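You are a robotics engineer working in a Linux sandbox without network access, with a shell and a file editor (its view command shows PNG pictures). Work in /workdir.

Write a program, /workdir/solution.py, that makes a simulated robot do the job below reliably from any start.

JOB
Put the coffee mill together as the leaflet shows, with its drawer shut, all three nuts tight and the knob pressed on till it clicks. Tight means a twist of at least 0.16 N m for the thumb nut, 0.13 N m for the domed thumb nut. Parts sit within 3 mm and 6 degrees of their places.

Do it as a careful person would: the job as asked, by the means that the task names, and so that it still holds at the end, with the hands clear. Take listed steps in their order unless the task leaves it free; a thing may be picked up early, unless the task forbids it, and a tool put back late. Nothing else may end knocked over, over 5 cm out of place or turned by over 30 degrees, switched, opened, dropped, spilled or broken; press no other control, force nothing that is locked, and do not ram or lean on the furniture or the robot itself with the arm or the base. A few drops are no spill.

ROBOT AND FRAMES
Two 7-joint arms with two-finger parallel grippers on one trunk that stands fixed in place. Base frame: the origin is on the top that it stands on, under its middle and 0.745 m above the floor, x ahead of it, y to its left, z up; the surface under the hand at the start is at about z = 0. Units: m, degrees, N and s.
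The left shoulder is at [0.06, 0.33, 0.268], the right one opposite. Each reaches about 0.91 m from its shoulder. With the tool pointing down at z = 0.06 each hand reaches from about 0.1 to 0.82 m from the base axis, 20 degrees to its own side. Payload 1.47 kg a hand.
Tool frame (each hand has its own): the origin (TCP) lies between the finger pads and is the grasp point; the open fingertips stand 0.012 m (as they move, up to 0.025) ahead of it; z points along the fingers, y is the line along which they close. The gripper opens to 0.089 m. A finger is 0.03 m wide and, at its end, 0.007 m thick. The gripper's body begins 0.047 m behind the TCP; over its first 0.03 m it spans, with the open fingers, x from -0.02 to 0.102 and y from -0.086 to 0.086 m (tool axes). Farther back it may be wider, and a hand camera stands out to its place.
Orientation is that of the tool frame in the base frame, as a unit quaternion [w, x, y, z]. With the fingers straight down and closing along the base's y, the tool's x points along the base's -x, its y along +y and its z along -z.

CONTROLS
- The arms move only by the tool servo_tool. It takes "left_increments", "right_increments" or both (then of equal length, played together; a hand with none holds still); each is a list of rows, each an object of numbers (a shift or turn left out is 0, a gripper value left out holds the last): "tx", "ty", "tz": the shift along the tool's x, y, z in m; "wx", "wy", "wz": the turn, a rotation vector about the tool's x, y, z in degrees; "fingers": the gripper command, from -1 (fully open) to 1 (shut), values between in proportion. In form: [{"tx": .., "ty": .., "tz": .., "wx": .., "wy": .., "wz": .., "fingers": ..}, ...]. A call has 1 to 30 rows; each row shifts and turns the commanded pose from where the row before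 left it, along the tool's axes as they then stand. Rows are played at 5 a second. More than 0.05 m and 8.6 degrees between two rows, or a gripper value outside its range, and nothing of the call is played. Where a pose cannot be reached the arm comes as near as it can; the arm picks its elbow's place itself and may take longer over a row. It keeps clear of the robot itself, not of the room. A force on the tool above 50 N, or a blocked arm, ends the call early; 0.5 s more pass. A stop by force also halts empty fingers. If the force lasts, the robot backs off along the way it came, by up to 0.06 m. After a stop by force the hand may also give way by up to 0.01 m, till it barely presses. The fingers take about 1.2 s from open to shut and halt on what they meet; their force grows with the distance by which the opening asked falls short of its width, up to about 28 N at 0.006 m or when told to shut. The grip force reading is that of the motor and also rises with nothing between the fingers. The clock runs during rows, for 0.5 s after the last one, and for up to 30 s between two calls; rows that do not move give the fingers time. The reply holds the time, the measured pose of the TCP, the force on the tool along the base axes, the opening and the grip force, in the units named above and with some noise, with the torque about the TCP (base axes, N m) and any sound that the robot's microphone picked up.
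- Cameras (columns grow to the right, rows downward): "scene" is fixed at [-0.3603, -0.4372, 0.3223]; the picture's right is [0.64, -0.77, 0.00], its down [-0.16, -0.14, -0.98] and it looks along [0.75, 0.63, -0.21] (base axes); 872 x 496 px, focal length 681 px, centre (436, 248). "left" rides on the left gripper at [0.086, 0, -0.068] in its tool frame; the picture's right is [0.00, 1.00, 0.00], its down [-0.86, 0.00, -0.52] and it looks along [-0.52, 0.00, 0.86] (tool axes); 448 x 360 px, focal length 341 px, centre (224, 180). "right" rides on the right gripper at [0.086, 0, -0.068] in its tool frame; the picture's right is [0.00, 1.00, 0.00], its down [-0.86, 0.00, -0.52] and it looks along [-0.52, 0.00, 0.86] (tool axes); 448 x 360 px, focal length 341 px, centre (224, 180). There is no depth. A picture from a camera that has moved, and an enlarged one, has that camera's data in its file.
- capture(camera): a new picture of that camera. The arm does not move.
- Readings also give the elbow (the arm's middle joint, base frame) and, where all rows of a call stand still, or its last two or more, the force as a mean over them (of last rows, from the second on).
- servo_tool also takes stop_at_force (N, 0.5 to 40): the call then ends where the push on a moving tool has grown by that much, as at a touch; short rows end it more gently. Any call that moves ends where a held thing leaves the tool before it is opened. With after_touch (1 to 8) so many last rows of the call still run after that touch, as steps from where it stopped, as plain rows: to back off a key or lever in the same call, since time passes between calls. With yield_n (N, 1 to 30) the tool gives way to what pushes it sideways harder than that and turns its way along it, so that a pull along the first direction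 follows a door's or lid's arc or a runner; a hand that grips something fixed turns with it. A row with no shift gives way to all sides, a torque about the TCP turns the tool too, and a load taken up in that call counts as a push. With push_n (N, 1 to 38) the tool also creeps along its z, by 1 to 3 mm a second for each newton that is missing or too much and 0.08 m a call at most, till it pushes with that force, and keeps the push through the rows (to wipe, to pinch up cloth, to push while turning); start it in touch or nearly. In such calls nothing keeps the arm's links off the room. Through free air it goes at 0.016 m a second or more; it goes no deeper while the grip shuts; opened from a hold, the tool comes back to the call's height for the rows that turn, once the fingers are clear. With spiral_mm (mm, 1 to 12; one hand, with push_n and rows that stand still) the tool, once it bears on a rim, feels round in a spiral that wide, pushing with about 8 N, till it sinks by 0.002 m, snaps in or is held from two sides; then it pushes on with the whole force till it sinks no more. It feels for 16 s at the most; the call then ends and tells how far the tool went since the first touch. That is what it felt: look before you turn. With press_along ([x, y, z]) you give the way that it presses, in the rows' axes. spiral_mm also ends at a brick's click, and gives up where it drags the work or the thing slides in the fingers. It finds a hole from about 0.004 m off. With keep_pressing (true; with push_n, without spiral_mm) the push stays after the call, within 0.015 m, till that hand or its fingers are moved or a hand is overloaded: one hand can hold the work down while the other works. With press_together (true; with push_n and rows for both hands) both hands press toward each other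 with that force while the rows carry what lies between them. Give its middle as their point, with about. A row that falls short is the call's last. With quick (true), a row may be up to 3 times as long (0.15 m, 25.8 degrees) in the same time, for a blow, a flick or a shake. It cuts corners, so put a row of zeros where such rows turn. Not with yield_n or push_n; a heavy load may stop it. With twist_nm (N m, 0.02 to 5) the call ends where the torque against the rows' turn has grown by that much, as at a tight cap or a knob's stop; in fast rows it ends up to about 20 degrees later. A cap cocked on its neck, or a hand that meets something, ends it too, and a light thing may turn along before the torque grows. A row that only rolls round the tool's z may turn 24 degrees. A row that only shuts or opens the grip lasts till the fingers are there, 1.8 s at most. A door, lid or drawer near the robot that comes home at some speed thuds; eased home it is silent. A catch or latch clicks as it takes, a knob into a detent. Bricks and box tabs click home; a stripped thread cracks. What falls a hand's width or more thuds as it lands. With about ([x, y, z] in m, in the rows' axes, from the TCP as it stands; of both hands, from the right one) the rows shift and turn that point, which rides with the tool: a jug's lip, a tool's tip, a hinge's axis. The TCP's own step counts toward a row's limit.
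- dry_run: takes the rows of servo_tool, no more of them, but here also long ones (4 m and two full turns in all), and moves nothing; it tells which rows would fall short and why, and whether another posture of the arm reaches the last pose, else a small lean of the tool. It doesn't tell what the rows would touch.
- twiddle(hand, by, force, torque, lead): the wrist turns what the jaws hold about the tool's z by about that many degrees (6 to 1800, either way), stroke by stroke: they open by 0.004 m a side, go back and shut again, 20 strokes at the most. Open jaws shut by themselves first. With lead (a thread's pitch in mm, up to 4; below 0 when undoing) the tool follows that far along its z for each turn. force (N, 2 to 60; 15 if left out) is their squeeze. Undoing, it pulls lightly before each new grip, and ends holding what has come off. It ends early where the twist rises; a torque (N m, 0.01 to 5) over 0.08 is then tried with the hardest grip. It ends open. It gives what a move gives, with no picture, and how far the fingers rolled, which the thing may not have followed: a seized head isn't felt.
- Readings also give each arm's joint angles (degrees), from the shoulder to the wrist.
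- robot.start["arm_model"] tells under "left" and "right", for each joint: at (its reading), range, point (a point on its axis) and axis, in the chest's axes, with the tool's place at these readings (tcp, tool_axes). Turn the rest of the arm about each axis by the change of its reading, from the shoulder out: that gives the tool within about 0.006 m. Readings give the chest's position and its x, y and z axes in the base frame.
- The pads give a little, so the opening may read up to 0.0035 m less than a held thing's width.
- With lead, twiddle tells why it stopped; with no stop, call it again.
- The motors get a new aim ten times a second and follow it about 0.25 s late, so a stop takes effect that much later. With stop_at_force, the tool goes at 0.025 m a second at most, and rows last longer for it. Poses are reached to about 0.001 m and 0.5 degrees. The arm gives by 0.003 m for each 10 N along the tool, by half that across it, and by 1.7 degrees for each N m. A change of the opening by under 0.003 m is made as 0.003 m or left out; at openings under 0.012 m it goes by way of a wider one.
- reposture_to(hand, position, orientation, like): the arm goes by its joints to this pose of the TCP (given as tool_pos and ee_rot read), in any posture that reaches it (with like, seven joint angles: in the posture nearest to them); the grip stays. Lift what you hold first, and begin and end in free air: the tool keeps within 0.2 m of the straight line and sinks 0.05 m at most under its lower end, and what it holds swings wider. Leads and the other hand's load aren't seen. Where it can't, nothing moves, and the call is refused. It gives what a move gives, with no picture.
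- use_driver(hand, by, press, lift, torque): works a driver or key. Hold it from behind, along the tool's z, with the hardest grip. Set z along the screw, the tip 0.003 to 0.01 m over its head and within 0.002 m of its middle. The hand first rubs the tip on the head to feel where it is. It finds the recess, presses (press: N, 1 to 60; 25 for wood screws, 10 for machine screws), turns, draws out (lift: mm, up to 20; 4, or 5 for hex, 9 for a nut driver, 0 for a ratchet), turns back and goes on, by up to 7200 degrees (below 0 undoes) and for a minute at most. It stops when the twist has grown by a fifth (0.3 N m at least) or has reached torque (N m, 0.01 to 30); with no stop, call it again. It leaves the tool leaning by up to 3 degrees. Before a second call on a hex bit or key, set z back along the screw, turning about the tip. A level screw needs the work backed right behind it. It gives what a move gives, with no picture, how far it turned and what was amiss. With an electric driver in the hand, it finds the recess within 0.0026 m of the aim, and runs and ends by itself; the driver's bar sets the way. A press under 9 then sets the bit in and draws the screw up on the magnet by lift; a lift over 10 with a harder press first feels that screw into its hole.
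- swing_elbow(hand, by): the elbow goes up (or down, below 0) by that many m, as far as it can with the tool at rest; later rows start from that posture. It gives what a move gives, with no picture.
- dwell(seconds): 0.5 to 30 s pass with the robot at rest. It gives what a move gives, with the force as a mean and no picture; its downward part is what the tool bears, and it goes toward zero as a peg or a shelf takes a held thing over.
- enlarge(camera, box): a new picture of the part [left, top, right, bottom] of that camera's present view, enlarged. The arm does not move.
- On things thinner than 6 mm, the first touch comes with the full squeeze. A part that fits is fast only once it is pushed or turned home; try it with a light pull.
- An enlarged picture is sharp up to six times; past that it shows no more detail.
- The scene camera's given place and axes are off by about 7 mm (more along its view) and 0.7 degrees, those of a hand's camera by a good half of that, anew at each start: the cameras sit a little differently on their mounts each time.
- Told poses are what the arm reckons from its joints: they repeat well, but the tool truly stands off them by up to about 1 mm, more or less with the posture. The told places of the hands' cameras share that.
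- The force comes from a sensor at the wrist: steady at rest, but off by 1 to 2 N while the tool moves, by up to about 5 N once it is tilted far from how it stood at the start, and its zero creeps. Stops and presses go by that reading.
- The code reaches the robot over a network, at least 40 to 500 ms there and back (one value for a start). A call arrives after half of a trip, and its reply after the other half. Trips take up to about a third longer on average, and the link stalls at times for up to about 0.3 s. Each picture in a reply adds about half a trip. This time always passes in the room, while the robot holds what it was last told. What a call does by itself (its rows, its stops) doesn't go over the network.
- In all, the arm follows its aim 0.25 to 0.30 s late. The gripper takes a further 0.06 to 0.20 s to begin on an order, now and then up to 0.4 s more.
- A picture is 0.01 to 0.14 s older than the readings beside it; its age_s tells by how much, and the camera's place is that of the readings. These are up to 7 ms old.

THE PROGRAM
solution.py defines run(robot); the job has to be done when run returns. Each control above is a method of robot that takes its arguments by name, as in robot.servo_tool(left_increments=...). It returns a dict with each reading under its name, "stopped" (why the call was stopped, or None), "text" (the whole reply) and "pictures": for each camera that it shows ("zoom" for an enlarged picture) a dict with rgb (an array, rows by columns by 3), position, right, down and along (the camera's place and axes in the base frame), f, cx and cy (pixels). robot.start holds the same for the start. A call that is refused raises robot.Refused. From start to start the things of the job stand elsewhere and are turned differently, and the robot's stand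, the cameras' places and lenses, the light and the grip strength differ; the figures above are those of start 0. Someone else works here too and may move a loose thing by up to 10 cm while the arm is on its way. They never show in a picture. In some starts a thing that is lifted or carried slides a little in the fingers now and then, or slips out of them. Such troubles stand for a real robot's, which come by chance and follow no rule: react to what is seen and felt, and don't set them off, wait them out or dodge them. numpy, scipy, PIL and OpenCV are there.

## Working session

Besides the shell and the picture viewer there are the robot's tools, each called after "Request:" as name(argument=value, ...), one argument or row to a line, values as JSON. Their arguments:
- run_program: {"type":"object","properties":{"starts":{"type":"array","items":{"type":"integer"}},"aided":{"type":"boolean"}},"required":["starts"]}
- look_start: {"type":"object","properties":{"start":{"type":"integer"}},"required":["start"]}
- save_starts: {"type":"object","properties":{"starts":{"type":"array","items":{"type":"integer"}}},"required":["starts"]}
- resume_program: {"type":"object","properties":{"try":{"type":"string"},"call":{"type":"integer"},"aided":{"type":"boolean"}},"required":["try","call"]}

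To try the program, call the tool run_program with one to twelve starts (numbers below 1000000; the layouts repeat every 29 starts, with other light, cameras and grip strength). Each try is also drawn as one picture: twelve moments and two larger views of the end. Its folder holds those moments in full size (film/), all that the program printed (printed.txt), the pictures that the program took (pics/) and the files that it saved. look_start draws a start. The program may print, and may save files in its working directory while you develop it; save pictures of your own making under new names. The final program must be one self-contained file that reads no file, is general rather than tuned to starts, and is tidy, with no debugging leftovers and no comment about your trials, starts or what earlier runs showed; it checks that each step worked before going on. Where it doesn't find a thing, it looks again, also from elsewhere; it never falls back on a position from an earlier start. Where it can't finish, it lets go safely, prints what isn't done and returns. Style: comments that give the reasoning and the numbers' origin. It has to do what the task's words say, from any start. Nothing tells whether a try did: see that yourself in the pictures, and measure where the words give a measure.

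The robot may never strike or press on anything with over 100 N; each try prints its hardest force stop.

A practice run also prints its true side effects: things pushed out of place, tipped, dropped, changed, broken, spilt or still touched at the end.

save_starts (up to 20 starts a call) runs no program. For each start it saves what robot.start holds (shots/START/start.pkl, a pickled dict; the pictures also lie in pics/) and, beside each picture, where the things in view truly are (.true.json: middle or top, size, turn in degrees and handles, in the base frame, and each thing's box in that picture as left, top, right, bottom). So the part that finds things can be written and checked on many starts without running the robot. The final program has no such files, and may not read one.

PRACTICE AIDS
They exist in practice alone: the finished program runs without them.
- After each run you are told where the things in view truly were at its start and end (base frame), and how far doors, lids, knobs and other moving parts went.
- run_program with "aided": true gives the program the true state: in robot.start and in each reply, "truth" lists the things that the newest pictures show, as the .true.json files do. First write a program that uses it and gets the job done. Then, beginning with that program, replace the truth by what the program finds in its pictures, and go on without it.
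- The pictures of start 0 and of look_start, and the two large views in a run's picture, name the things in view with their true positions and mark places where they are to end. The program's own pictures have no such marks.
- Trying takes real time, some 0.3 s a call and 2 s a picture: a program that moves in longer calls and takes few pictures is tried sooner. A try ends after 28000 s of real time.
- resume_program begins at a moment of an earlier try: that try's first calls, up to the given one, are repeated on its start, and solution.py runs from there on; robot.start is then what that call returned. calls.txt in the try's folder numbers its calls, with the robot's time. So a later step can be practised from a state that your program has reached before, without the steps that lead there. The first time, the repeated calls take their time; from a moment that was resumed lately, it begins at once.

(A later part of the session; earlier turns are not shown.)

```bash
cd /workdir && cat src/a_geom.py src/b_parts.py
```

```text
import bisect
import collections
import contextlib
import functools
import heapq
import itertools

import cv2
import numpy as np
from scipy import ndimage
from scipy.spatial import ConvexHull, KDTree
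from scipy.spatial.transform import Rotation

# ---------------------------------------------------------------------------------------------
# Poses are 4 x 4 matrices.  Lengths are in mm and angles in degrees, except in calls to the robot.
# ---------------------------------------------------------------------------------------------
X, Y, Z = np.eye(3)
norm = np.linalg.norm


def unit(v):
    return v / np.maximum(norm(v, axis=-1, keepdims=True), 1e-9)


def shift(x=0.0, y=0.0, z=0.0):
    pose = np.eye(4)
    pose[:3, 3] = (x, y, z) if np.isscalar(x) else x
    return pose


def turn(axis, degrees=1.0):
    pose = np.eye(4)
    pose[:3, :3] = Rotation.from_rotvec(np.asarray(axis, float) * degrees, degrees=True).as_matrix()
    return pose


def inv(pose):
    return np.linalg.inv(pose)


def apply(pose, points):
    return np.asarray(points, float) @ pose[:3, :3].T + pose[:3, 3]


def rotvec(pose):
    return Rotation.from_matrix(pose[:3, :3]).as_rotvec(degrees=True)


def angle(a, b):
    return float(np.degrees(np.arccos(np.clip(unit(a) @ unit(b), -1, 1))))


def heading(v):
    return float(np.degrees(np.arctan2(v[1], v[0])))


def wrap(degrees, period=360.0):
    return (degrees + period / 2) % period - period / 2


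def spun(pose, about, by):
    """The pose turned by the rotation vector `by` (base axes) round the point `about`."""
    return shift(about) @ turn(by) @ shift(-np.asarray(about)) @ pose


def swing(a, b):
    """The rotation vector of the shortest turn from direction a to direction b."""
    axis = np.cross(a, b)
    return (unit(axis) if norm(axis) > 1e-6 else unit(np.cross(a, [0.6, 0.8, 0.1]))) * angle(a, b)


# ---------------------------------------------------------------------------------------------
# Shapes: turned and extruded pieces.  A shape knows its edges (for finding it in pictures) and
# the distance from any point to it (for what hides what, and for keeping clear).
# ---------------------------------------------------------------------------------------------
def polygon_distance(corners, u, v):
    """Signed distance from the points (u, v) to a polygon, below 0 inside."""
    square, inside = np.full(u.shape, np.inf), np.zeros(u.shape, bool)
    for a, b in zip(corners, np.roll(corners, -1, 0)):
        (du, dv), pu, pv = b - a, u - a[0], v - a[1]
        t = np.clip((pu * du + pv * dv) / (du * du + dv * dv), 0, 1)
        square = np.minimum(square, (pu - t * du) ** 2 + (pv - t * dv) ** 2)
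        if dv:
            inside ^= ((a[1] > v) != (b[1] > v)) & (pu < pv * du / dv)
    return np.where(inside, -1, 1) * np.sqrt(square)


class Piece:
    """A polygon that is turned round z (given as r, z) or drawn out along z (given as x, y)."""

    def __init__(self, corners, heights=None, at=np.eye(4), hole=False, stuff=""):
        corners = np.array(corners, float)
        u, v = corners.T
        self.corners = corners if u @ np.roll(v, -1) > v @ np.roll(u, -1) else corners[::-1]
        self.heights, self.at, self.hole, self.stuff = heights, at, hole, stuff

    def distance(self, points):
        x, y, z = apply(inv(self.at), points).T
        if self.heights is None:
            # The side that lies on the axis is no surface, so it is moved out of the way.
            corners = self.corners - np.outer(self.corners[:, 0] == 0, [50, 0])
            return polygon_distance(corners, np.hypot(x, y), z)
        across = polygon_distance(self.corners, x, y)
        along = np.maximum(self.heights[0] - z, z - self.heights[1])
        outside = np.hypot(np.maximum(across, 0), np.maximum(along, 0))
        return outside + np.minimum(np.maximum(across, along), 0)

    def lines(self):
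        """The mesh's lines, each as: start, end and the normals of the two faces that meet there."""
        a, b = self.corners, np.roll(self.corners, -1, 0)
        out = unit((b - a)[:, ::-1] * [1, -1])
        lines = []
        for p, q, n, before in zip(a, b, out, np.roll(out, 1, 0)):
            if self.heights is not None:
                low, high = self.heights
                side = [*n, 0]
                lines += [([*p, low], [*q, low], side, -Z), ([*p, high], [*q, high], side, Z),
                          ([*p, low], [*p, high], side, [*before, 0])]
                continue
            step = np.pi / 24
            for t in np.arange(48) * step:
                def at(rz, dt):
                    return [rz[0] * np.cos(t + dt * step), rz[0] * np.sin(t + dt * step), rz[1]]
                if p[0] > 0:
                    lines.append((at(p, 0), at(p, 1), at(n, 0.5), at(before, 0.5)))
                if abs(n[0]) > 0.05 and p[0] + q[0] > 0:
                    lines.append((at(p, 0), at(q, 0), at(n, 0.5), at(n, -0.5)))
        lines = np.array(lines, float) @ self.at[:3, :3].T
        lines[:, :2] += self.at[:3, 3]
        lines[:, 2:] *= -1 if self.hole else 1
        return lines


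def lathe(*profile, **more):
    return Piece(profile, **more)


def rod(radius, low, high, **more):
    return lathe((0, low), (radius, low), (radius, high), (0, high), **more)


def box(x0, x1, y0, y1, z0, z1, **more):
    return Piece([(x0, y0), (x1, y0), (x1, y1), (x0, y1)], (z0, z1), **more)


class Shape:
    MARGIN = 8.0

    def __init__(self, *pieces, cell=0.5, period=360):
        """`period` is the turn round z after which it looks the same again, or 0 for a round shape."""
        self.pieces, self.cell, self.period = pieces, cell, period
        lines = np.concatenate([piece.lines() for piece in pieces])
        length = norm(lines[:, 1] - lines[:, 0], axis=1)
        count = np.ceil(length / (2.5 * cell)).astype(int)
        share = np.concatenate([(np.arange(n) + 0.5) / n for n in count])[:, None]
        start, end, first, second = np.repeat(lines, count, 0).transpose(1, 0, 2)
        points = start + share * (end - start)
        outward = unit(first + second)
        # Lines that are buried in another piece, or where two pieces lie flush, are no edges.
        keep = (self.exact(points + 0.3 * outward) > 0.05) & (np.abs(self.exact(points)) < 0.25)
        keep &= np.minimum(self.exact(points + 0.3 * first), self.exact(points + 0.3 * second)) > -0.25
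        self.points, self.along, self.outward = points[keep], unit(end - start)[keep], outward[keep]
        self.first, self.second = first[keep], second[keep]
        self.length = np.repeat(length / count, count)[keep]
        self.crease = (self.first * self.second).sum(1) < 0.8
        self.low, self.high = self.points.min(0), self.points.max(0)
        self.middle, self.radius = (self.low + self.high) / 2, norm(self.high - self.low) / 2
        self.field = None
        self.skin, self.facing, self.stuff = self.surface(max(2.5, 3 * cell))

    def surface(self, spacing):
        """Evenly spread points on the faces, with their normals and what they are made of."""
        axes = [np.linspace(a, b, int((b - a) / spacing) + 2) for a, b in zip(self.low - 0.1, self.high + 0.1)]
        points = np.stack(np.meshgrid(*axes), -1).reshape(-1, 3)
        points = points[np.abs(self.exact(points)) < 0.55 * spacing]
        points = np.random.default_rng(0).permutation(points)  # so that any part of the list is a fair sample
        for _ in range(2):
            d = self.exact(points)
            normals = unit(np.stack([self.exact(points + 0.05 * e) - d for e in (X, Y, Z)], 1))
            points = points - d[:, None] * normals
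        solid = [piece for piece in self.pieces if not piece.hole]
        nearest = np.argmin([piece.distance(points) for piece in solid], axis=0)
        return points, normals, np.array([piece.stuff for piece in solid])[nearest]

    def exact(self, points):
        distance = np.full(len(points), np.inf)
        for piece in self.pieces:
            d = piece.distance(points)
            distance = np.maximum(distance, -d) if piece.hole else np.minimum(distance, d)
        return distance

    def distance(self, points):
        """As exact(), but read from a table that is made at the first use."""
        origin = self.low - self.MARGIN
        if self.field is None:
            xs, ys, zs = (np.arange(a, b + self.MARGIN, self.cell) for a, b in zip(origin, self.high))
            plane = np.stack(np.meshgrid(0, ys, zs, indexing="ij"), -1).reshape(-1, 3)
            slices = [self.exact(plane + x * X).astype(np.float32) for x in xs]
            self.field = np.reshape(slices, (len(xs), len(ys), len(zs)))
        index = np.rint((points - origin) / self.cell).astype(int)
        held = np.clip(index, 0, np.array(self.field.shape) - 1)
        beyond = np.sqrt(((index - held) ** 2).sum(-1)) * self.cell
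        return self.field[held[..., 0], held[..., 1], held[..., 2]] + beyond

    def hides(self, points, eye):
        """Which points (in the shape's frame) are hidden from the eye by this shape."""
        ray = unit(eye - points)
        nearest = ((self.middle - points) * ray).sum(1)
        todo = np.flatnonzero(norm(points + nearest[:, None] * ray - self.middle, axis=1) < self.radius)
        depth = np.maximum(nearest - self.radius, self.cell)
        hidden = np.zeros(len(points), bool)
        while len(todo):
            d = self.distance(points[todo] + depth[todo, None] * ray[todo])
            hidden[todo] = d < -0.3 * self.cell
            depth[todo] += np.maximum(d, 2 * self.cell)
            todo = todo[~hidden[todo] & (depth[todo] < nearest[todo] + self.radius)]
        return hidden

    def edges(self, eye, most):
        """Evenly spread points (as indices) on the outlines and creases that the eye sees."""
        ray = eye - self.points
        a, b = (ray * self.first).sum(1) > 0, (ray * self.second).sum(1) > 0
        index = np.flatnonzero((a != b) | (self.crease & a))
        seen = norm(np.cross(unit(ray[index]), self.along[index]), axis=1) * self.length[index]
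        run = np.cumsum(seen)
        index = np.unique(index[np.searchsorted(run, (np.arange(most) + 0.5) / most * run[-1])])
        return index[~self.hides(self.points[index] + 0.6 * self.cell * self.outward[index], eye)]


class Vast(Shape):
    distance = Shape.exact  # too large for a table of distances


def gap(points, solids, most=20.0):
    """How far the points keep from the table and from the solids (shape, pose), up to `most`."""
    least = min(most, points[:, 2].min())
    low, high = points.min(0), points.max(0)
    for shape, pose in solids:
        middle = apply(pose, shape.middle)
        if least < 0 or norm(middle - np.clip(middle, low, high)) > shape.radius + least:
            continue
        local = (points - pose[:3, 3]) @ pose[:3, :3]
        local = local[(np.abs(local - shape.middle) < shape.high - shape.middle + least).all(1)]
        if len(local):
            rough = shape.distance(local)
            if rough.min() < least + shape.cell:
                least = min(least, shape.exact(local[np.argsort(rough)[:60]]).min())
    return least


def collide(poses, points, solids):
    """For each pose, whether the points surely come within 1 mm of something.  Quicker than gap()."""
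    points = np.array([apply(pose, points) for pose in poses])
    hit = points[..., 2].min(1) < 1
    for shape, pose in solids:
        which, index = np.nonzero((norm(points - apply(pose, shape.middle), axis=-1) < shape.radius) & ~hit[:, None])
        local = (points[which, index] - pose[:3, 3]) @ pose[:3, :3]
        hit[which[shape.distance(local) < 1 - 0.5 * shape.cell]] = True
    return hit
# ---------------------------------------------------------------------------------------------
# The kit, measured on enlarged pictures.  Each part has its origin under it, on the axis of the
# mill, and stands as it will in the mill, whose x points from the drawer to the back.
# ---------------------------------------------------------------------------------------------
POST_Y, POST_TOP = 55.0, 142.0
CASE_HALF, CASE_TOP, PLINTH_TOP = 64.0, 80.0, 12.0
CRANK_ARM = 80.0
BOARD_TOP = 10.0


def segment(radius, chord):
    t = np.linspace(-1, 1, 28) * np.arccos(chord / radius)
    return radius * np.c_[np.cos(t), np.sin(t)]


def rounded(half, low, high, radius):
    t = np.radians([0, 30, 60, 90, 90, 120, 150, 180, 180, 210, 240, 270, 270, 300, 330, 360])
    middles = [(half - radius, high - radius), (radius - half, high - radius),
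               (radius - half, low + radius), (half - radius, low + radius)]
    return np.repeat(middles, 4, 0) + radius * np.c_[np.cos(t), np.sin(t)]


def pin(radius, low, high, **more):
    return lathe((0, low), (radius, low), (radius, high - 1), (radius - 1, high), (0, high), **more)


# The plinth's edges are rounded by 3 mm; the box that has the same outline from above is a little smaller.
CASE = Shape(
    box(-89.6, 73.6, -73.6, 73.6, 1.4, 10.6, stuff="grey"),
    box(-63.7, 63.7, -63.7, 63.7, PLINTH_TOP, 79.7, stuff="brown"), box(-63.8, 32, -30.3, 30.3, 11.9, 47.7, hole=True),
    lathe((0, 79.8), (25, 79.8), (23.4, 78.3), (23.4, 66.3), (5.6, 66.3), (4, 65), (4, 58), (0, 58), hole=True),
    *(pin(2.9, 79.7, POST_TOP, at=shift(y=y), stuff="grey") for y in (-POST_Y, POST_Y)), cell=1.5)
DRAWER = Shape(
    box(0, 93.3, -28, 28, 0, 34.2, stuff="wood"), box(0, 89.1, -24, 24, 4.4, 34.25, hole=True),
    box(0, 93.35, -24, 24, 31.1, 34.25, hole=True), box(-6.3, 0, -33.8, 33.8, 0.4, 38.5, stuff="brown"),
    lathe((0, 0), (4, 0), (4, 8.8), (7, 8.8), (8, 9.8), (8, 16), (6.5, 17.5), (0, 17.5),
          at=shift(-6.3, 0, 21.4) @ turn(Y, -90), stuff="brass"), cell=1.0)
SQUARE = Shape(box(-3.3, 3.3, -3.3, 3.3, 89.8, 101.3, stuff="grey"), pin(2.5, 101.3, 112, stuff="grey"), cell=0.25)
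SPINDLE = Shape(
    lathe((0, 0), (3, 0), (4, 1), (4, 13.7), (15.5, 13.7), (15.5, 17.5), (7.7, 37.5), (4.9, 37.5), (4.9, 89.8),
          (0, 89.8), stuff="grey"), *SQUARE.pieces, period=0)
RING = Shape(lathe((19.4, 0), (22, 0), (23, 1), (23, 27), (22, 28), (19.4, 28), stuff="grey"), period=0)
HOPPER = Shape(lathe((23.6, 0), (27, 0), (27, 14), (46, 30.7), (46, 42), (43.5, 42), (43.5, 32.6), (23.6, 14.7),
                     stuff="copper"), cell=0.8, period=0)
BRIDGE = Shape(box(-11, 11, -67, 67, 0, 7.8, stuff="grey"), rod(5.6, -0.05, 7.85, hole=True),
               *(rod(3.7, -0.05, 7.85, hole=True, at=shift(y=y)) for y in (-POST_Y, POST_Y)), period=180)
NUT = Shape(lathe((4.1, 0), (6.8, 0), (6.8, 4), (11.4, 4), (11.4, 14), (4.1, 14), (3.2, 13.1), (3.2, 0.9),
                  stuff="brass"), cell=0.4, period=0)
LID = Shape(
    Piece(segment(46.7, 12), (7.2, 10.5), stuff="brown"), Piece(segment(41, 12.4), (0, 7.2), stuff="wood"),
    lathe((0, 10.5), (4.9, 10.5), (4.9, 14.8), (5.9, 14.8), (6.9, 15.8), (6.9, 25), (6.3, 26.4), (4.9, 27), (0, 27),
          at=shift(27), stuff="brass"))
WHEEL = Shape(lathe((6.4, 0), (16.4, 0), (16.4, 11.8), (6.4, 11.8), (5.5, 10.9), (5.5, 0.9), stuff="grey"), cell=0.4, period=0)
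CRANK = Shape(
    rod(11, 0, 11, stuff="red"), box(0, CRANK_ARM, -5.8, 5.8, 3.8, 10.9, stuff="red"),
    rod(8, 0, 11, at=shift(CRANK_ARM), stuff="red"), pin(2.9, 11, 23, at=shift(CRANK_ARM), stuff="grey"),
    box(-3.9, 3.9, -3.9, 3.9, -0.05, 11.05, hole=True))
DOME = Shape(lathe((3.5, 0), (10.4, 0), (10.4, 12), (9, 12), (8, 16), (4.9, 19.5), (0, 20.8), (0, 12), (2.7, 12),
                   (2.7, 0.8), stuff="grey"), cell=0.4, period=0)
KNOB = Shape(lathe((4.4, 0), (7.5, 0), (7.5, 2.9), (13, 14), (13.6, 19.7), (13.3, 28), (10.8, 33), (5.3, 35.5),
                   (0, 36), (0, 13), (3.3, 13), (3.3, 1), stuff="ebony"), cell=0.4, period=0)

# What stands round about: two boards that the parts come on, one with a holder and one with two
# battens, and the leaflet, which leans back.
BOARD = Shape(box(-135, 135, -120, 120, 0, BOARD_TOP, stuff="wood"), cell=2.0)
HOLDER = Shape(lathe((4.5, 10), (19.8, 10), (19.8, 26), (4.5, 26), at=shift(75, -65), stuff="wood"))
BATTENS = Shape(*(box(10, 50, y - 4, y + 4, 10, 18, stuff="wood") for y in (-30, 30)))
LEAFLET = Shape(box(0, 3, -210, 210, 3, 300, at=turn(Y, 27.3), stuff="grey"), cell=3.0)
WALL = Vast(box(0, 90, -1500, 1500, 0, 900), cell=30.0)
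LEAFLET_DEPTH = 190.0  # from its foot to the end of its strut, which stands at the wall

# ---------------------------------------------------------------------------------------------
# The hand, in the tool frame: the sizes given with the robot, and the rest from pictures that
# one hand took of the other.  A finger has its origin at the middle of its pad's tip.
# ---------------------------------------------------------------------------------------------
FULL_OPEN = 88.8
CAMERA = shift(86.6, 0, -68.2) @ turn(Y, -31.14) @ turn(Z, 90)
EDGEWISE = turn(X, 90) @ turn(Y, 90)  # for outlines given as (y, z) and drawn out along x
FLATWISE = turn(X, 90)                # for outlines given as (x, z) and drawn out along y
PAD_END = 2.2                         # the rubber ends that far short of the nominal fingertip
BACKING = box(-8.3, 8.3, 7, 13.9, -44, -12.7)
TIP = Shape(Piece(rounded(14.9, -39.6, -PAD_END, 2.8), (-2, -0.15), at=FLATWISE),
            Piece(rounded(16.3, -41, -2.1, 1.5), (-7, -2), at=FLATWISE), BACKING, cell=0.6)
FINGER = Shape(
    Piece(rounded(16, -41, 0, 2), (-7, 0), at=FLATWISE), BACKING, box(-13, 13, 4, 17, -58, -39),
    Piece([(8, -44), (14, -38), (32, -56), (50, -60), (50, -80), (8, -80)], (-8, 8), at=EDGEWISE), cell=1.0)
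PALM = Shape(
    Piece([(-20, -46), (26, -46), (37, -150), (-37, -150)], (-52, 52), at=FLATWISE),
    box(-54, -28, -22, 22, -119, -79), box(68, 106, -14, 14, -94, -60),
    Piece([(30, -130), (30, -112), (75, -80), (85, -92)], (-7, 7), at=FLATWISE),
    rod(50, -290, -150), cell=3.0)


def tip_ahead(opening):
    """The fingers hang on links of 55 mm, so their tips come forward as they shut (12 to 25 mm)."""
    return 12.0 + np.sqrt(55.0 ** 2 - (opening / 2 - 9) ** 2) - 42.05


def fingers(tool, opening):
    return [(FINGER, tool @ turn(Z, side) @ shift(0, opening / 2, tip_ahead(opening))) for side in (0, 180)]


@functools.lru_cache(maxsize=64)
def hull(opening):
    """Points on the hand.  The palm is known less well than the fingers, so it is taken 3 mm larger."""
    finger = np.vstack([FINGER.points[::2], FINGER.skin[::3]])
    palm = np.vstack([PALM.skin + 3 * PALM.facing, PALM.points[::2] + 3 * PALM.outward[::2]])
    return np.vstack([palm, *(apply(pose, finger) for _, pose in fingers(np.eye(4), opening))])


@functools.lru_cache(maxsize=64)
def sketch(opening):
    """A few of the hand's points: its outermost ones and a sample of the rest."""
    points = hull(opening)
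    return np.vstack([points[ConvexHull(points).vertices[::2]], points[::25]])


# The robot's own foot plate, mast and arm bases.
FOOT = Shape(box(-60, 100, -45, 45, 0, 100), rod(40, 0, 420), cell=4.0)
ARM_BASE = Shape(rod(66, 0, 330), cell=4.0)
```

```bash
cd /workdir && cat src/c_vision.py
```

```text
# ---------------------------------------------------------------------------------------------
# Pictures, and fitting a shape's edges to them.
# ---------------------------------------------------------------------------------------------
# Log colour (brightness, red less green, green less blue) as measured against the table's wood,
# which takes out the light and the camera's cast: the mean, then the spread.  Glare draws every
# colour toward grey, hence the paler entries; shade deepens the case's brown.
COLOURS = (("wood", (-0.2, 0.0, 0.0), (0.5, 0.04, 0.06)),
           ("grey", (-0.2, -0.19, -0.27), (0.8, 0.06, 0.08)), ("grey", (-0.4, -0.08, -0.15), (0.4, 0.04, 0.05)),
           ("brown", (-0.55, 0.19, 0.0), (0.45, 0.06, 0.1)), ("brown", (-0.15, 0.05, -0.15), (0.3, 0.06, 0.05)),
           ("brown", (-1.45, 0.33, 0.3), (0.3, 0.08, 0.1)),
           ("brass", (-0.3, 0.04, 0.48), (0.5, 0.08, 0.16)),
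           ("copper", (-0.6, 0.34, 0.22), (0.4, 0.08, 0.08)),
           ("red", (-0.5, 0.58, -0.17), (0.5, 0.18, 0.09)),
           ("ebony", (-1.2, 0.07, -0.08), (0.25, 0.08, 0.08)))
STUFFS = list(dict.fromkeys(name for name, _, _ in COLOURS))


def log_colour(rgb):
    r, g, b = cv2.split(np.log(cv2.GaussianBlur(rgb.astype(np.float32), (0, 0), 1.0) + 10))
    return np.dstack([(r + g + b) / 3, r - g, g - b])


def wood_colour(pictures):
    """Most of what the survey shows is wood, apart from the fingers in the lowest third."""
    return np.median(np.concatenate([log_colour(p.rgb)[:220:4, ::4].reshape(-1, 3) for p in pictures]), axis=0)


def told_pose(told):
    pose = shift(np.array(told["position"]) * 1000.0)
    pose[:3, :3] = Rotation.from_matrix(np.column_stack([told["right"], told["down"], told["along"]])).as_matrix()
    return pose


class Picture:
    FAINT = 0.02  # the least step in log colour per pixel that counts as an edge, above the grain

    def __init__(self, told, tool, mount, blockers=(), wood=None):
        self.rgb, self.f, self.wood = told["rgb"], float(told["f"]), wood
        self.centre = np.array([told["cx"], told["cy"]], float) - 0.5
        self.size = np.array(self.rgb.shape[1::-1])
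        self.told, self.tool, self.blockers = told_pose(told), tool, list(blockers)
        self.set_mount(mount)
        self.fields = {}

    def set_mount(self, mount):
        """`mount` is where the camera truly sits, in the frame of its told place."""
        self.pose = self.told @ mount
        self.eye = self.pose[:3, 3]

    def project(self, points):
        p = (np.asarray(points, float) - self.eye) @ self.pose[:3, :3]
        return p[..., :2] * (self.f / np.maximum(p[..., 2:], 1.0)) + self.centre

    def rays(self, pixels):
        p = (np.asarray(pixels, float) - self.centre) / self.f
        return unit(p @ self.pose[:3, :2].T + self.pose[:3, 2])

    def on_level(self, pixels, z):
        ray = self.rays(pixels)
        return self.eye + ray * ((z - self.eye[2]) / np.minimum(ray[..., 2:], -1e-3))

    def scale(self, point):
        """Pixels per mm at that point."""
        return self.f / max((point - self.eye) @ self.pose[:3, 2], 1.0)

    def hidden(self, points, blockers=()):
        hidden = np.zeros(len(points), bool)
        for shape, pose in (*self.blockers, *blockers):
            back, index = inv(pose), np.flatnonzero(~hidden)
            hidden[index] = shape.hides(apply(back, points[index]), apply(back, self.eye))
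        return hidden

    def shows(self, points, blockers=()):
        pixels = self.project(points)
        seen = ((pixels > 2) & (pixels < self.size - 3)).all(1)
        seen[seen] = ~self.hidden(points[seen], blockers)
        return seen

    def edge_field(self):
        """Squared colour gradient as two channels with the angle doubled, so that its sign drops out.

        Logarithms make it independent of the light; hue steps count extra because shadows have none.
        """
        if "edge" not in self.fields:
            r, g, b = cv2.split(np.log(self.rgb.astype(np.float32) + 14))
            total = 0
            for channel, blur in (((r + g + b) / 3, 0.8), (1.6 * (r - g), 1.2), (1.2 * (g - b), 1.2)):
                smooth = cv2.GaussianBlur(channel, (0, 0), blur)
                du, dv = (cv2.Scharr(smooth, -1, *order, scale=1 / 32) for order in ((1, 0), (0, 1)))
                total = total + np.dstack([du * du - dv * dv, 2 * du * dv])
            self.fields["edge"] = total
        return self.fields["edge"]

    def stuff_at(self, points):
        """For each point, how likely its pixel shows each of the STUFFS."""
        if "stuff" not in self.fields:
            colour = log_colour(self.rgb) - self.wood
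            # Each picture has its own exposure, so brightness is taken against the wood in it.
            wooden = np.abs(colour[..., 1:]).max(-1) < 0.07
            colour[..., 0] -= np.median(colour[wooden, 0]) if wooden.mean() > 0.05 else 0
            odds = np.zeros(colour.shape[:2] + (len(STUFFS),), np.float32)
            for name, mean, spread in COLOURS:
                off = (colour - np.float32(mean)) / np.float32(spread)
                odds[..., STUFFS.index(name)] += np.exp(-0.5 * (off * off).sum(-1))
            self.fields["stuff"] = np.uint8(255 * odds / (odds.sum(-1, keepdims=True) + 0.003))
        u, v = np.clip(np.rint(self.project(points)), 0, self.size - 1).astype(int).T
        return self.fields["stuff"][v, u] / 255

    def edge_maps(self, spread):
        """For eight directions, how clear an edge lies within `spread` pixels, less the clutter round it."""
        if spread not in self.fields:
            field, maps = self.edge_field(), []
            disc = cv2.getStructuringElement(cv2.MORPH_ELLIPSE, (2 * spread - 1,) * 2)
            for t in np.arange(8) * np.pi / 4:
                along = np.maximum(field @ np.float32([np.cos(t), np.sin(t)]), 0)
                clear = along / (np.hypot(*cv2.split(field)) + self.FAINT ** 2)
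                near = cv2.GaussianBlur(cv2.dilate(clear ** 2, disc), (0, 0), 0.5 * spread)
                maps.append(100 * (near - 0.7 * cv2.blur(near, (10 * spread + 1,) * 2)))
            self.fields[spread] = np.int8(maps)
        return self.fields[spread]


def sample(image, pixels):
    pixels = np.asarray(pixels, np.float32)
    flat = np.clip(pixels.reshape(-1, pixels.shape[-2], 2), -9, 9999)
    values = cv2.remap(image, flat, None, cv2.INTER_LINEAR)
    return values.reshape(pixels.shape[:-1] + image.shape[2:])


def outline(shape, pose, picture, most, blockers=()):
    """A shape's edge points that the picture shows: in space, as pixels, and the edges' normals."""
    index = shape.edges(apply(inv(pose), picture.eye), most)
    points = apply(pose, shape.points[index])
    seen = picture.shows(points + 0.5 * shape.outward[index] @ pose[:3, :3].T, blockers)
    points, along = points[seen], shape.along[index[seen]] @ pose[:3, :3].T
    pixels = picture.project(points)
    return points, pixels, unit(picture.project(points + 0.1 * along) - pixels)[:, ::-1] * [1, -1]


def match(shape, pose, picture, reach, most=400, blockers=()):
    """Looks across each of the shape's edges for an edge in the picture, up to `reach` mm away.

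    Gives the points, the direction in space in which each was sought, how far off the picture's
    edge lies (mm) and how clear it is (0 to 1).
    """
    points, pixels, normal = outline(shape, pose, picture, most, blockers)
    if len(points) < 5:
        return np.zeros((0, 3)), np.zeros((0, 3)), np.zeros(0), np.zeros(0)
    scale = picture.f / ((points - picture.eye) @ picture.pose[:3, 2])
    span = max(reach * np.median(scale), 2.5)
    steps = np.arange(-np.ceil(span) - 1, np.ceil(span) + 1.1, 0.5)
    line = pixels[:, None] + steps[:, None] * normal[:, None]
    side = normal[:, None, ::-1] * [1.5, -1.5]
    field = sum(sample(picture.edge_field(), line + k * side) for k in (-1, 0, 1)) / 3
    u, v = normal.T[:, :, None]
    strength = np.sqrt(np.maximum(field[..., 0] * (u * u - v * v) + field[..., 1] * 2 * u * v, 0))
    before, here, after = strength[:, :-2], strength[:, 1:-1], strength[:, 2:]
    clear = here ** 2 / (here ** 2 + picture.FAINT ** 2) * ((here >= before) & (here > after))
    merit = clear * here ** 0.3 * np.exp(-(steps[1:-1] / span) ** 2)
    best = np.arange(len(points)), merit.argmax(1)
    bend = np.minimum(before[best] - 2 * here[best] + after[best], -1e-9)
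    offset = steps[1:-1][best[1]] + 0.25 * np.clip((before[best] - after[best]) / bend, -2, 2)
    axes = picture.pose[:3, :3]
    slant = ((pixels - picture.centre) * normal).sum(1) / picture.f
    return points, normal @ axes[:, :2].T - np.outer(slant, axes[:, 2]), offset / scale, clear[best]


def solve(rows, offsets, weights, prior, pull, tolerance):
    """Least squares in which offsets well beyond `tolerance` lose their say."""
    step = np.zeros(rows.shape[1])
    for k in (2.0, 1.4, 1.0, 1.0):
        w = weights / (1 + ((offsets - rows @ step) / (k * tolerance)) ** 2) ** 2
        step = np.linalg.solve(rows.T @ (rows * w[:, None]) + prior, rows.T @ (w * offsets) + pull)
    return step


def motion_rows(points, directions, about):
    """How far each point moves along its direction per mm of shift and per degree of turn."""
    return np.hstack([directions, np.radians(np.cross(points - about, directions))])


def fit(shape, pose, pictures, reaches=(3, 2, 1.2, 0.8, 0.6), slack=None, blockers=(), axes=np.eye(3)):
    """Moves the shape till its edges lie on the pictures' edges.

    `slack` says how far (mm and degrees, in `axes`) it may be expected to lie from the given pose.
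    """
    first = pose
    scaled = np.kron(np.eye(2), axes) / np.array(slack or (10, 10, 10, 20, 20, 20), float)
    prior = scaled @ scaled.T
    for reach in reaches:
        middle = apply(pose, shape.middle)
        found = [match(shape, pose, p, reach, 300, blockers) for p in pictures]
        points, directions, offsets, clear = map(np.concatenate, zip(*found))
        if len(points) < 10:
            break
        back = np.r_[apply(first, shape.middle) - middle, rotvec(first @ inv(pose))]
        # Neighbouring points err alike, so each counts as a measurement good to twice the reach.
        step = solve(motion_rows(points, directions, middle), offsets, clear / (2 * reach) ** 2,
                     prior, prior @ back, 0.4 * reach)
        pose = shift(step[:3]) @ spun(pose, middle, step[3:])
    return pose


def agreement(shape, pose, pictures, blockers=(), within=0.4):
    """The share of the shape's edges that the pictures bear out."""
    marks = []
    for picture in pictures:
        _, _, offsets, clear = match(shape, pose, picture, 1.5 * within, 300, blockers)
        limit = max(within, 1.0 / picture.scale(apply(pose, shape.middle)))
        marks.append(clear * np.exp(-0.5 * (offsets / limit) ** 2))
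    marks = np.concatenate(marks)
    return float(marks.sum() / max(len(marks), 30))


def scan(shape, pose, shifts, pictures, within, blockers=(), most=60):
    """For each shift of the pose, how well the pictures have edges within so many mm of the shape's."""
    total, count = np.zeros(len(shifts)), np.zeros(len(shifts))
    for picture in pictures:
        index = shape.edges(apply(inv(pose), picture.eye), most)
        points = apply(pose, shape.points[index])
        free = ~picture.hidden(points, blockers)
        points, along = points[free], shape.along[index[free]] @ pose[:3, :3].T
        du, dv = (picture.project(points + 0.1 * along) - picture.project(points)).T
        layer = np.rint(np.arctan2(du, -dv) / (np.pi / 8)).astype(np.int32) % 8
        axes, (width, height) = picture.pose[:3, :3], picture.size
        x, y, z = np.float32((points - picture.eye) @ axes).T[:, None] + np.float32(shifts @ axes).T[:, :, None]
        scale = np.float32(picture.f) / np.maximum(z, 1)
        u, v = (np.int32(w * scale + np.float32(c + 0.5)) for w, c in zip((x, y), picture.centre))
        inside = (u > 1) & (u < width - 2) & (v > 1) & (v < height - 2)
        depth = max(norm(apply(pose, shape.middle) - picture.eye), 1.0)
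        maps = picture.edge_maps(max(1, int(round(within * picture.f / depth))))
        total += (maps.take((layer * height + v) * width + u, mode="clip") * inside).sum(1)
        count += inside.sum(1)
    # The half view added below keeps a pose from winning by a few points at a picture's border.
    return total / 100 / (count + most / 2)


def lattice(step, *spans):
    """Shifts on a grid; each span is (from, to) along x, y and z."""
    return np.stack(np.meshgrid(*(np.arange(a, b + 0.01, step) for a, b in spans)), -1).reshape(-1, 3)


def rough_mount(tips):
    """Where a hand's camera sits to a millimetre or two, from pictures of its fingers (pose, picture)."""
    mount = np.eye(4)
    for step, span in ((1.5, 15), (0.7, 3)):
        shifts = lattice(step, *[(-span, span)] * 3)
        merit = 0
        for pose, picture in tips:
            picture.set_mount(mount)
            merit += scan(TIP, pose, -shifts @ picture.pose[:3, :3].T, [picture], 0.7 * step)
        mount = mount @ shift(shifts[merit.argmax()])
    return mount


def calibrate(mount, case, of_case, tips):
    """Refines the mount: views of the case from all round pin down its axes, the fingers its place."""
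    # The case stands flat on the table; the mount is off by some 4 mm and 0.4 degrees.
    prior = np.diag(1 / np.array([10, 10, 0.05, 0.05, 0.05, 5, 6, 6, 6, 0.5, 0.5, 0.5]) ** 2)
    first = case = shift(*case[:2, 3]) @ turn(Z, heading(case[:, 0]))
    for reach in (6, 4, 3, 2, 1.5, 1.2, 1, 0.8):
        rows, offsets, weights = [], [], []
        middle = apply(case, CASE.middle)
        for shape, pose, picture in [(CASE, case, p) for p in of_case] + [(TIP, *tip) for tip in tips]:
            picture.set_mount(mount)
            axes = picture.pose[:3, :3]
            points, directions, offset, clear = match(shape, pose, picture, min(reach, 6 if shape is CASE else 1), 500)
            rows.append(np.hstack([motion_rows(points, directions, middle) * (shape is CASE),
                                   -motion_rows((points - picture.eye) @ axes, directions @ axes, 0)]))
            offsets.append(offset)
            weights.append(clear / (2 * reach) ** 2)
        back = np.r_[apply(first, CASE.middle) - middle, rotvec(first @ inv(case)), -mount[:3, 3], -rotvec(mount)]
        step = solve(*map(np.concatenate, (rows, offsets, weights)), prior, prior @ back, 0.4 * reach)
        case = shift(step[:3]) @ spun(case, middle, step[3:6])
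        mount = mount @ shift(step[6:9]) @ turn(step[9:])
    for picture in of_case:
        picture.set_mount(mount)
    return case, mount


def colour_match(shape, pose, pictures, blockers=()):
    """The share of the shape's faces that the pictures show in the right colour.  Wood proves nothing."""
    index = np.flatnonzero(shape.stuff != "wood")[:400]
    normals = shape.facing[index] @ pose[:3, :3].T
    points = apply(pose, shape.skin[index]) + shape.cell * normals
    stuff = np.array([STUFFS.index(name) for name in shape.stuff[index]])
    right = total = 0.0
    for picture in pictures:
        weight = np.maximum((unit(picture.eye - points) * normals).sum(1), 0)
        weight *= picture.shows(points, [(shape, pose), *blockers])
        right += weight @ picture.stuff_at(points)[np.arange(len(points)), stuff]
        total += weight.sum()
    return right / max(total, 1.0)
```

```bash
cd /workdir && cat src/d_hand.py
```

```text
# ---------------------------------------------------------------------------------------------
# One arm: moving, feeling, gripping and looking.
# ---------------------------------------------------------------------------------------------
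DOWN = turn(Y, 180)  # fingers straight down, camera toward the robot


class Setback(Exception):
    """A step didn't go as meant.  It is tried again from a fresh look."""


class Obstructed(Setback):
    """Something is where nothing was known to be."""


class Lost(Setback):
    """A search of the whole table was in vain."""


def twist_of(tool):
    """How far the tool is turned round the vertical, apart from its lean."""
    return heading((turn(swing(tool[:3, 2], -Z)) @ tool @ DOWN)[:2, 0])


def camera_pose(target, distance, bearing, pitch):
    """The tool pose from which its camera looks at `target` along that bearing and down by `pitch`."""
    camera = turn(Z, bearing) @ turn(Y, pitch) @ turn(Y, 90) @ turn(Z, 90) @ shift(z=-distance)
    return shift(target) @ camera @ inv(CAMERA)


def rows_along(poses):
    rows = []
    for a, b in zip(poses, poses[1:]):
        step = inv(a) @ b
        rows.append(dict(zip(("tx", "ty", "tz", "wx", "wy", "wz"), map(float, (*step[:3, 3] / 1000, *rotvec(step))))))
    return rows


def apart(a, b):
    """How far two poses are from each other, in mm and in degrees."""
    return float(norm(a[:3, 3] - b[:3, 3])), float(norm(rotvec(a @ inv(b))))


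def between(a, b, step):
    """Poses from a to b, at most `step` mm and 8 degrees apart."""
    far, by = b[:3, 3] - a[:3, 3], rotvec(b @ inv(a))
    count = int(max(norm(far) / step, norm(by) / 8)) + 2
    return [shift(t * far) @ spun(a, a[:3, 3], t * by) for t in np.linspace(0, 1, count)]


class Joints:
    """The arm's model."""

    def __init__(self, model, chest):
        self.at, self.axes, self.limits = (np.array(model[key], float) for key in ("at", "axis", "range"))
        self.points = 1000 * np.add(model["point"], chest)
        self.tool = shift(1000 * np.add(model["tcp"], chest))
        self.tool[:3, :3] = Rotation.from_matrix(np.transpose(model["tool_axes"])).as_matrix()

    def chain(self, angles):
        """The tool's pose, and each joint's point and axis."""
        moved, points, axes = np.eye(4), [], []
        for point, axis, by in zip(self.points, self.axes, angles - self.at):
            points.append(apply(moved, point))
            axes.append(moved[:3, :3] @ axis)
            moved = moved @ spun(np.eye(4), point, axis * by)
        return moved @ self.tool, np.array(points), np.array(axes)

    def forward(self, angles):
        return self.chain(angles)[0]

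    def bones(self, angles):
        """Points along the middle of the arm, which is about 100 mm thick."""
        tool, points, _ = self.chain(angles)
        corners = [*points[1:5], points[6], apply(tool, -120 * Z)]
        return np.vstack([np.linspace(a, b, int(norm(b - a) / 30) + 2) for a, b in zip(corners, corners[1:])])

    def solve(self, goal, angles):
        """Joint angles for that pose near the given ones, or None.  The upper arm's twist is changed last."""
        ease = np.array([1, 1, 0.2, 1, 1, 1, 1.0])
        for _ in range(40):
            tool, points, axes = self.chain(angles)
            error = np.r_[(goal - tool)[:3, 3] / 5, rotvec(goal @ inv(tool))]
            if norm(error) < 0.2:
                return angles
            # How the tool shifts (in units of 5 mm) and turns per degree of each joint.
            rates = np.vstack([np.radians(np.cross(axes, tool[:3, 3] - points)).T / 5, axes.T])
            step = ease * np.linalg.lstsq(np.vstack([rates * ease, 0.05 * np.eye(7)]), np.r_[error, np.zeros(7)])[0]
            angles = np.clip(angles + step / max(1, norm(step) / 25), *(self.limits + [4, -4]).T)
        return None


class Hand:
    WRIST = (0, 0, -247)  # where the forearm comes to the tool's axis

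    def __init__(self, robot, name, readings):
        self.robot, self.name, self.readings = robot, name, readings
        self.side = 1 if name == "left" else -1
        self.joints = Joints(robot.start["arm_model"][name], robot.start["chest position"])
        self.shoulder = self.joints.points[0]
        self.parking = shift(320, 450 * self.side, 330) @ turn(Z, 70 * self.side) @ DOWN
        self.mount, self.wood = np.eye(4), None
        self.error = np.zeros(3), np.zeros(3)  # the shift and the turn that the tool's readings lack
        self.part, self.hold = None, None  # what it holds, and that part's pose in the tool frame
        self.gripped = 0.0                 # the opening at which it took that part
        self.last_seen = (0.0, None)       # the belief and the pose that its camera last gave for it

    def call(self, control, **arguments):
        reply = getattr(self.robot, control)(**arguments)
        self.readings.update(reply)
        if self.part:
            self.part.pose = self.pose @ self.hold
            if self.opening < 0.5 * self.gripped:
                self.lose_grip()
        return reply

    def lose_grip(self):
        part, self.part = self.part, None
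        part.lose()
        raise Setback(f"the {part.name} slipped out of the fingers")

    def read(self, what):
        return np.array(self.readings[f"{self.name}_{what}"], float)

    @property
    def reckoned(self):
        pose = shift(self.read("tool_pos") * 1000)
        pose[:3, :3] = Rotation.from_quat(np.roll(self.read("ee_rot"), -1)).as_matrix()
        return pose

    @property
    def pose(self):
        pose = self.reckoned
        return shift(self.error[0]) @ spun(pose, pose[:3, 3], self.error[1])

    @property
    def opening(self):
        return float(np.clip(self.read("gripper_width") * 1000, 0, FULL_OPEN))

    def points(self):
        """Points on the hand and on what it holds, in the tool frame."""
        load = [apply(self.hold, self.part.shape.skin[:700])] if self.part else []
        return np.vstack([hull(round(self.opening)), *load])

    def solids(self):
        return [(PALM, self.pose), *fingers(self.pose, self.opening)]

    def bearing_to(self, tool):
        return heading(apply(tool, self.WRIST) - self.shoulder)

    def roll(self, tool):
        """About where the last joint stands for this pose.  It ends where the camera faces the shoulder."""
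        return wrap(twist_of(tool) - self.bearing_to(tool) - 180)

    def stretch(self, tool):
        return norm(apply(tool, self.WRIST) - self.shoulder)

    def strain(self, tool):
        """How awkward a pose is.  The elbow is fully bent at a stretch of 166 mm and straight near 710."""
        stretch, tilt = self.stretch(tool), angle(tool[:3, 2], -Z)
        if not 205 < stretch < 690 or tilt > 82 or norm(apply(tool, self.WRIST)[:2] - self.shoulder[:2]) < 150:
            return np.inf
        over = np.array([(265 - stretch) / 35, (stretch - 600) / 40, (abs(self.roll(tool)) - 110) / 30, tilt / 40])
        return float((np.maximum(over, 0) ** 2).sum())

    def plain_posture(self, tool):
        """Joint angles for the pose with the elbow on top, from where all joints have room both ways."""
        for forearm in (0, 70, -70):
            guess = [-self.side * self.bearing_to(tool), 0, 0, 110, forearm, 80, self.side * self.roll(tool)]
            angles = self.joints.solve(tool, np.array(guess, float))
            if angles is not None and abs(angles[2]) < 50:
                # The arm has to keep off the mast in the robot's middle, and off the other arm's base.
                bones = self.joints.bones(angles)[:, :2]
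                mast, base = (norm(bones - axis, axis=1).min() for axis in (0, self.shoulder[:2] * [1, -1]))
                return angles if mast > 100 and base > 210 else None
        return None

    def reposture(self, angles):
        goal = self.joints.forward(angles)
        try:
            reply = self.call("reposture_to", hand=self.name, position=(goal[:3, 3] / 1000).tolist(), like=angles.tolist(),
                              orientation=np.roll(Rotation.from_matrix(goal[:3, :3]).as_quat(), 1).tolist())
        except self.robot.Refused:
            return False
        if reply["stopped"]:
            self.wait(1.0)
            raise Setback(f"the {self.name} arm didn't get there ({reply['stopped']})")
        return True

    def reaches(self, *goals):
        rows = rows_along([self.pose, *goals])
        return "fall short" not in self.robot.dry_run(**{f"{self.name}_increments": rows})["text"]

    def servo(self, rows, **options):
        for first in range(0, len(rows), 30):
            reply = self.call("servo_tool", **{f"{self.name}_increments": rows[first:first + 30]}, **options)
            if reply["stopped"]:
                break
        return reply

    def wait(self, seconds):
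        return self.servo([{}] * round(5 * seconds))

    def move(self, goal, step=40.0):
        """Goes straight to the goal, with two still rows at the end for the arm to catch up."""
        reply = self.servo(rows_along(between(self.pose, goal, step)) + [{}, {}])
        if reply["stopped"] or apart(self.pose, goal)[0] > 12:
            self.wait(1.0)  # if the stop was for a slip, the fingers shut meanwhile
            raise Setback(f"the {self.name} arm didn't get there ({reply['stopped']})")

    def align(self, goal, within=0.3):
        """A move ends up to 1 mm off, but the readings tell by how much, so that is made up for.

        If something is in the way, each try would only press harder.
        """
        at_rest = self.read("wrist_force")
        for _ in range(4):
            far, turned = apart(self.pose, goal)
            if far < within and turned < 0.4 or norm(self.read("wrist_force") - at_rest) > 3:
                break
            if self.servo(rows_along(between(self.pose, goal, 5.0)) + [{}, {}], stop_at_force=7.0)["stopped"]:
                break

    def feel(self, goal, force=5.0, step=4.0):
        """Goes toward the goal till something is in the way.  Tells whether it was."""
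        return bool(self.servo(rows_along(between(self.pose, goal, step)), stop_at_force=force)["stopped"])

    def open_to(self, opening):
        self.servo([{"fingers": float(np.clip(1 - 2 * opening / FULL_OPEN, -1, 1))}])

    def look(self, target=None, radius=None):
        """A picture from where the hand is: the whole view, or enlarged to `radius` round `target`."""
        if target is None:
            told = self.robot.capture(camera=self.name)["pictures"][self.name]
        else:
            wide = self.robot.start["pictures"][self.name]
            size = np.array(wide["rgb"].shape[1::-1])
            p = apply(inv(self.pose @ CAMERA @ self.mount), target)
            # Enlarging gains nothing beyond six times.
            half = np.clip(wide["f"] * radius / p[2] / size[1], 1 / 12, 1 / 2) * size
            centre = np.clip(p[:2] / p[2] * wide["f"] + (wide["cx"], wide["cy"]), half, size - half)
            corners = [int(round(c)) for c in (*(centre - half), *(centre + half))]
            told = self.robot.enlarge(camera=self.name, box=corners)["pictures"]["zoom"]
        # The tool's readings and the camera's place differ by up to 2 mm with the posture.  Things are
        # located from the camera's place, so the tool's pose is taken from it too.
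        tool = told_pose(told) @ inv(CAMERA)
        self.error = (tool - self.reckoned)[:3, 3], rotvec(tool @ inv(self.reckoned))
        load = [(self.part.shape, tool @ self.hold)] if self.part else []
        return Picture(told, tool, self.mount, fingers(tool, self.opening) + load, self.wood)
```

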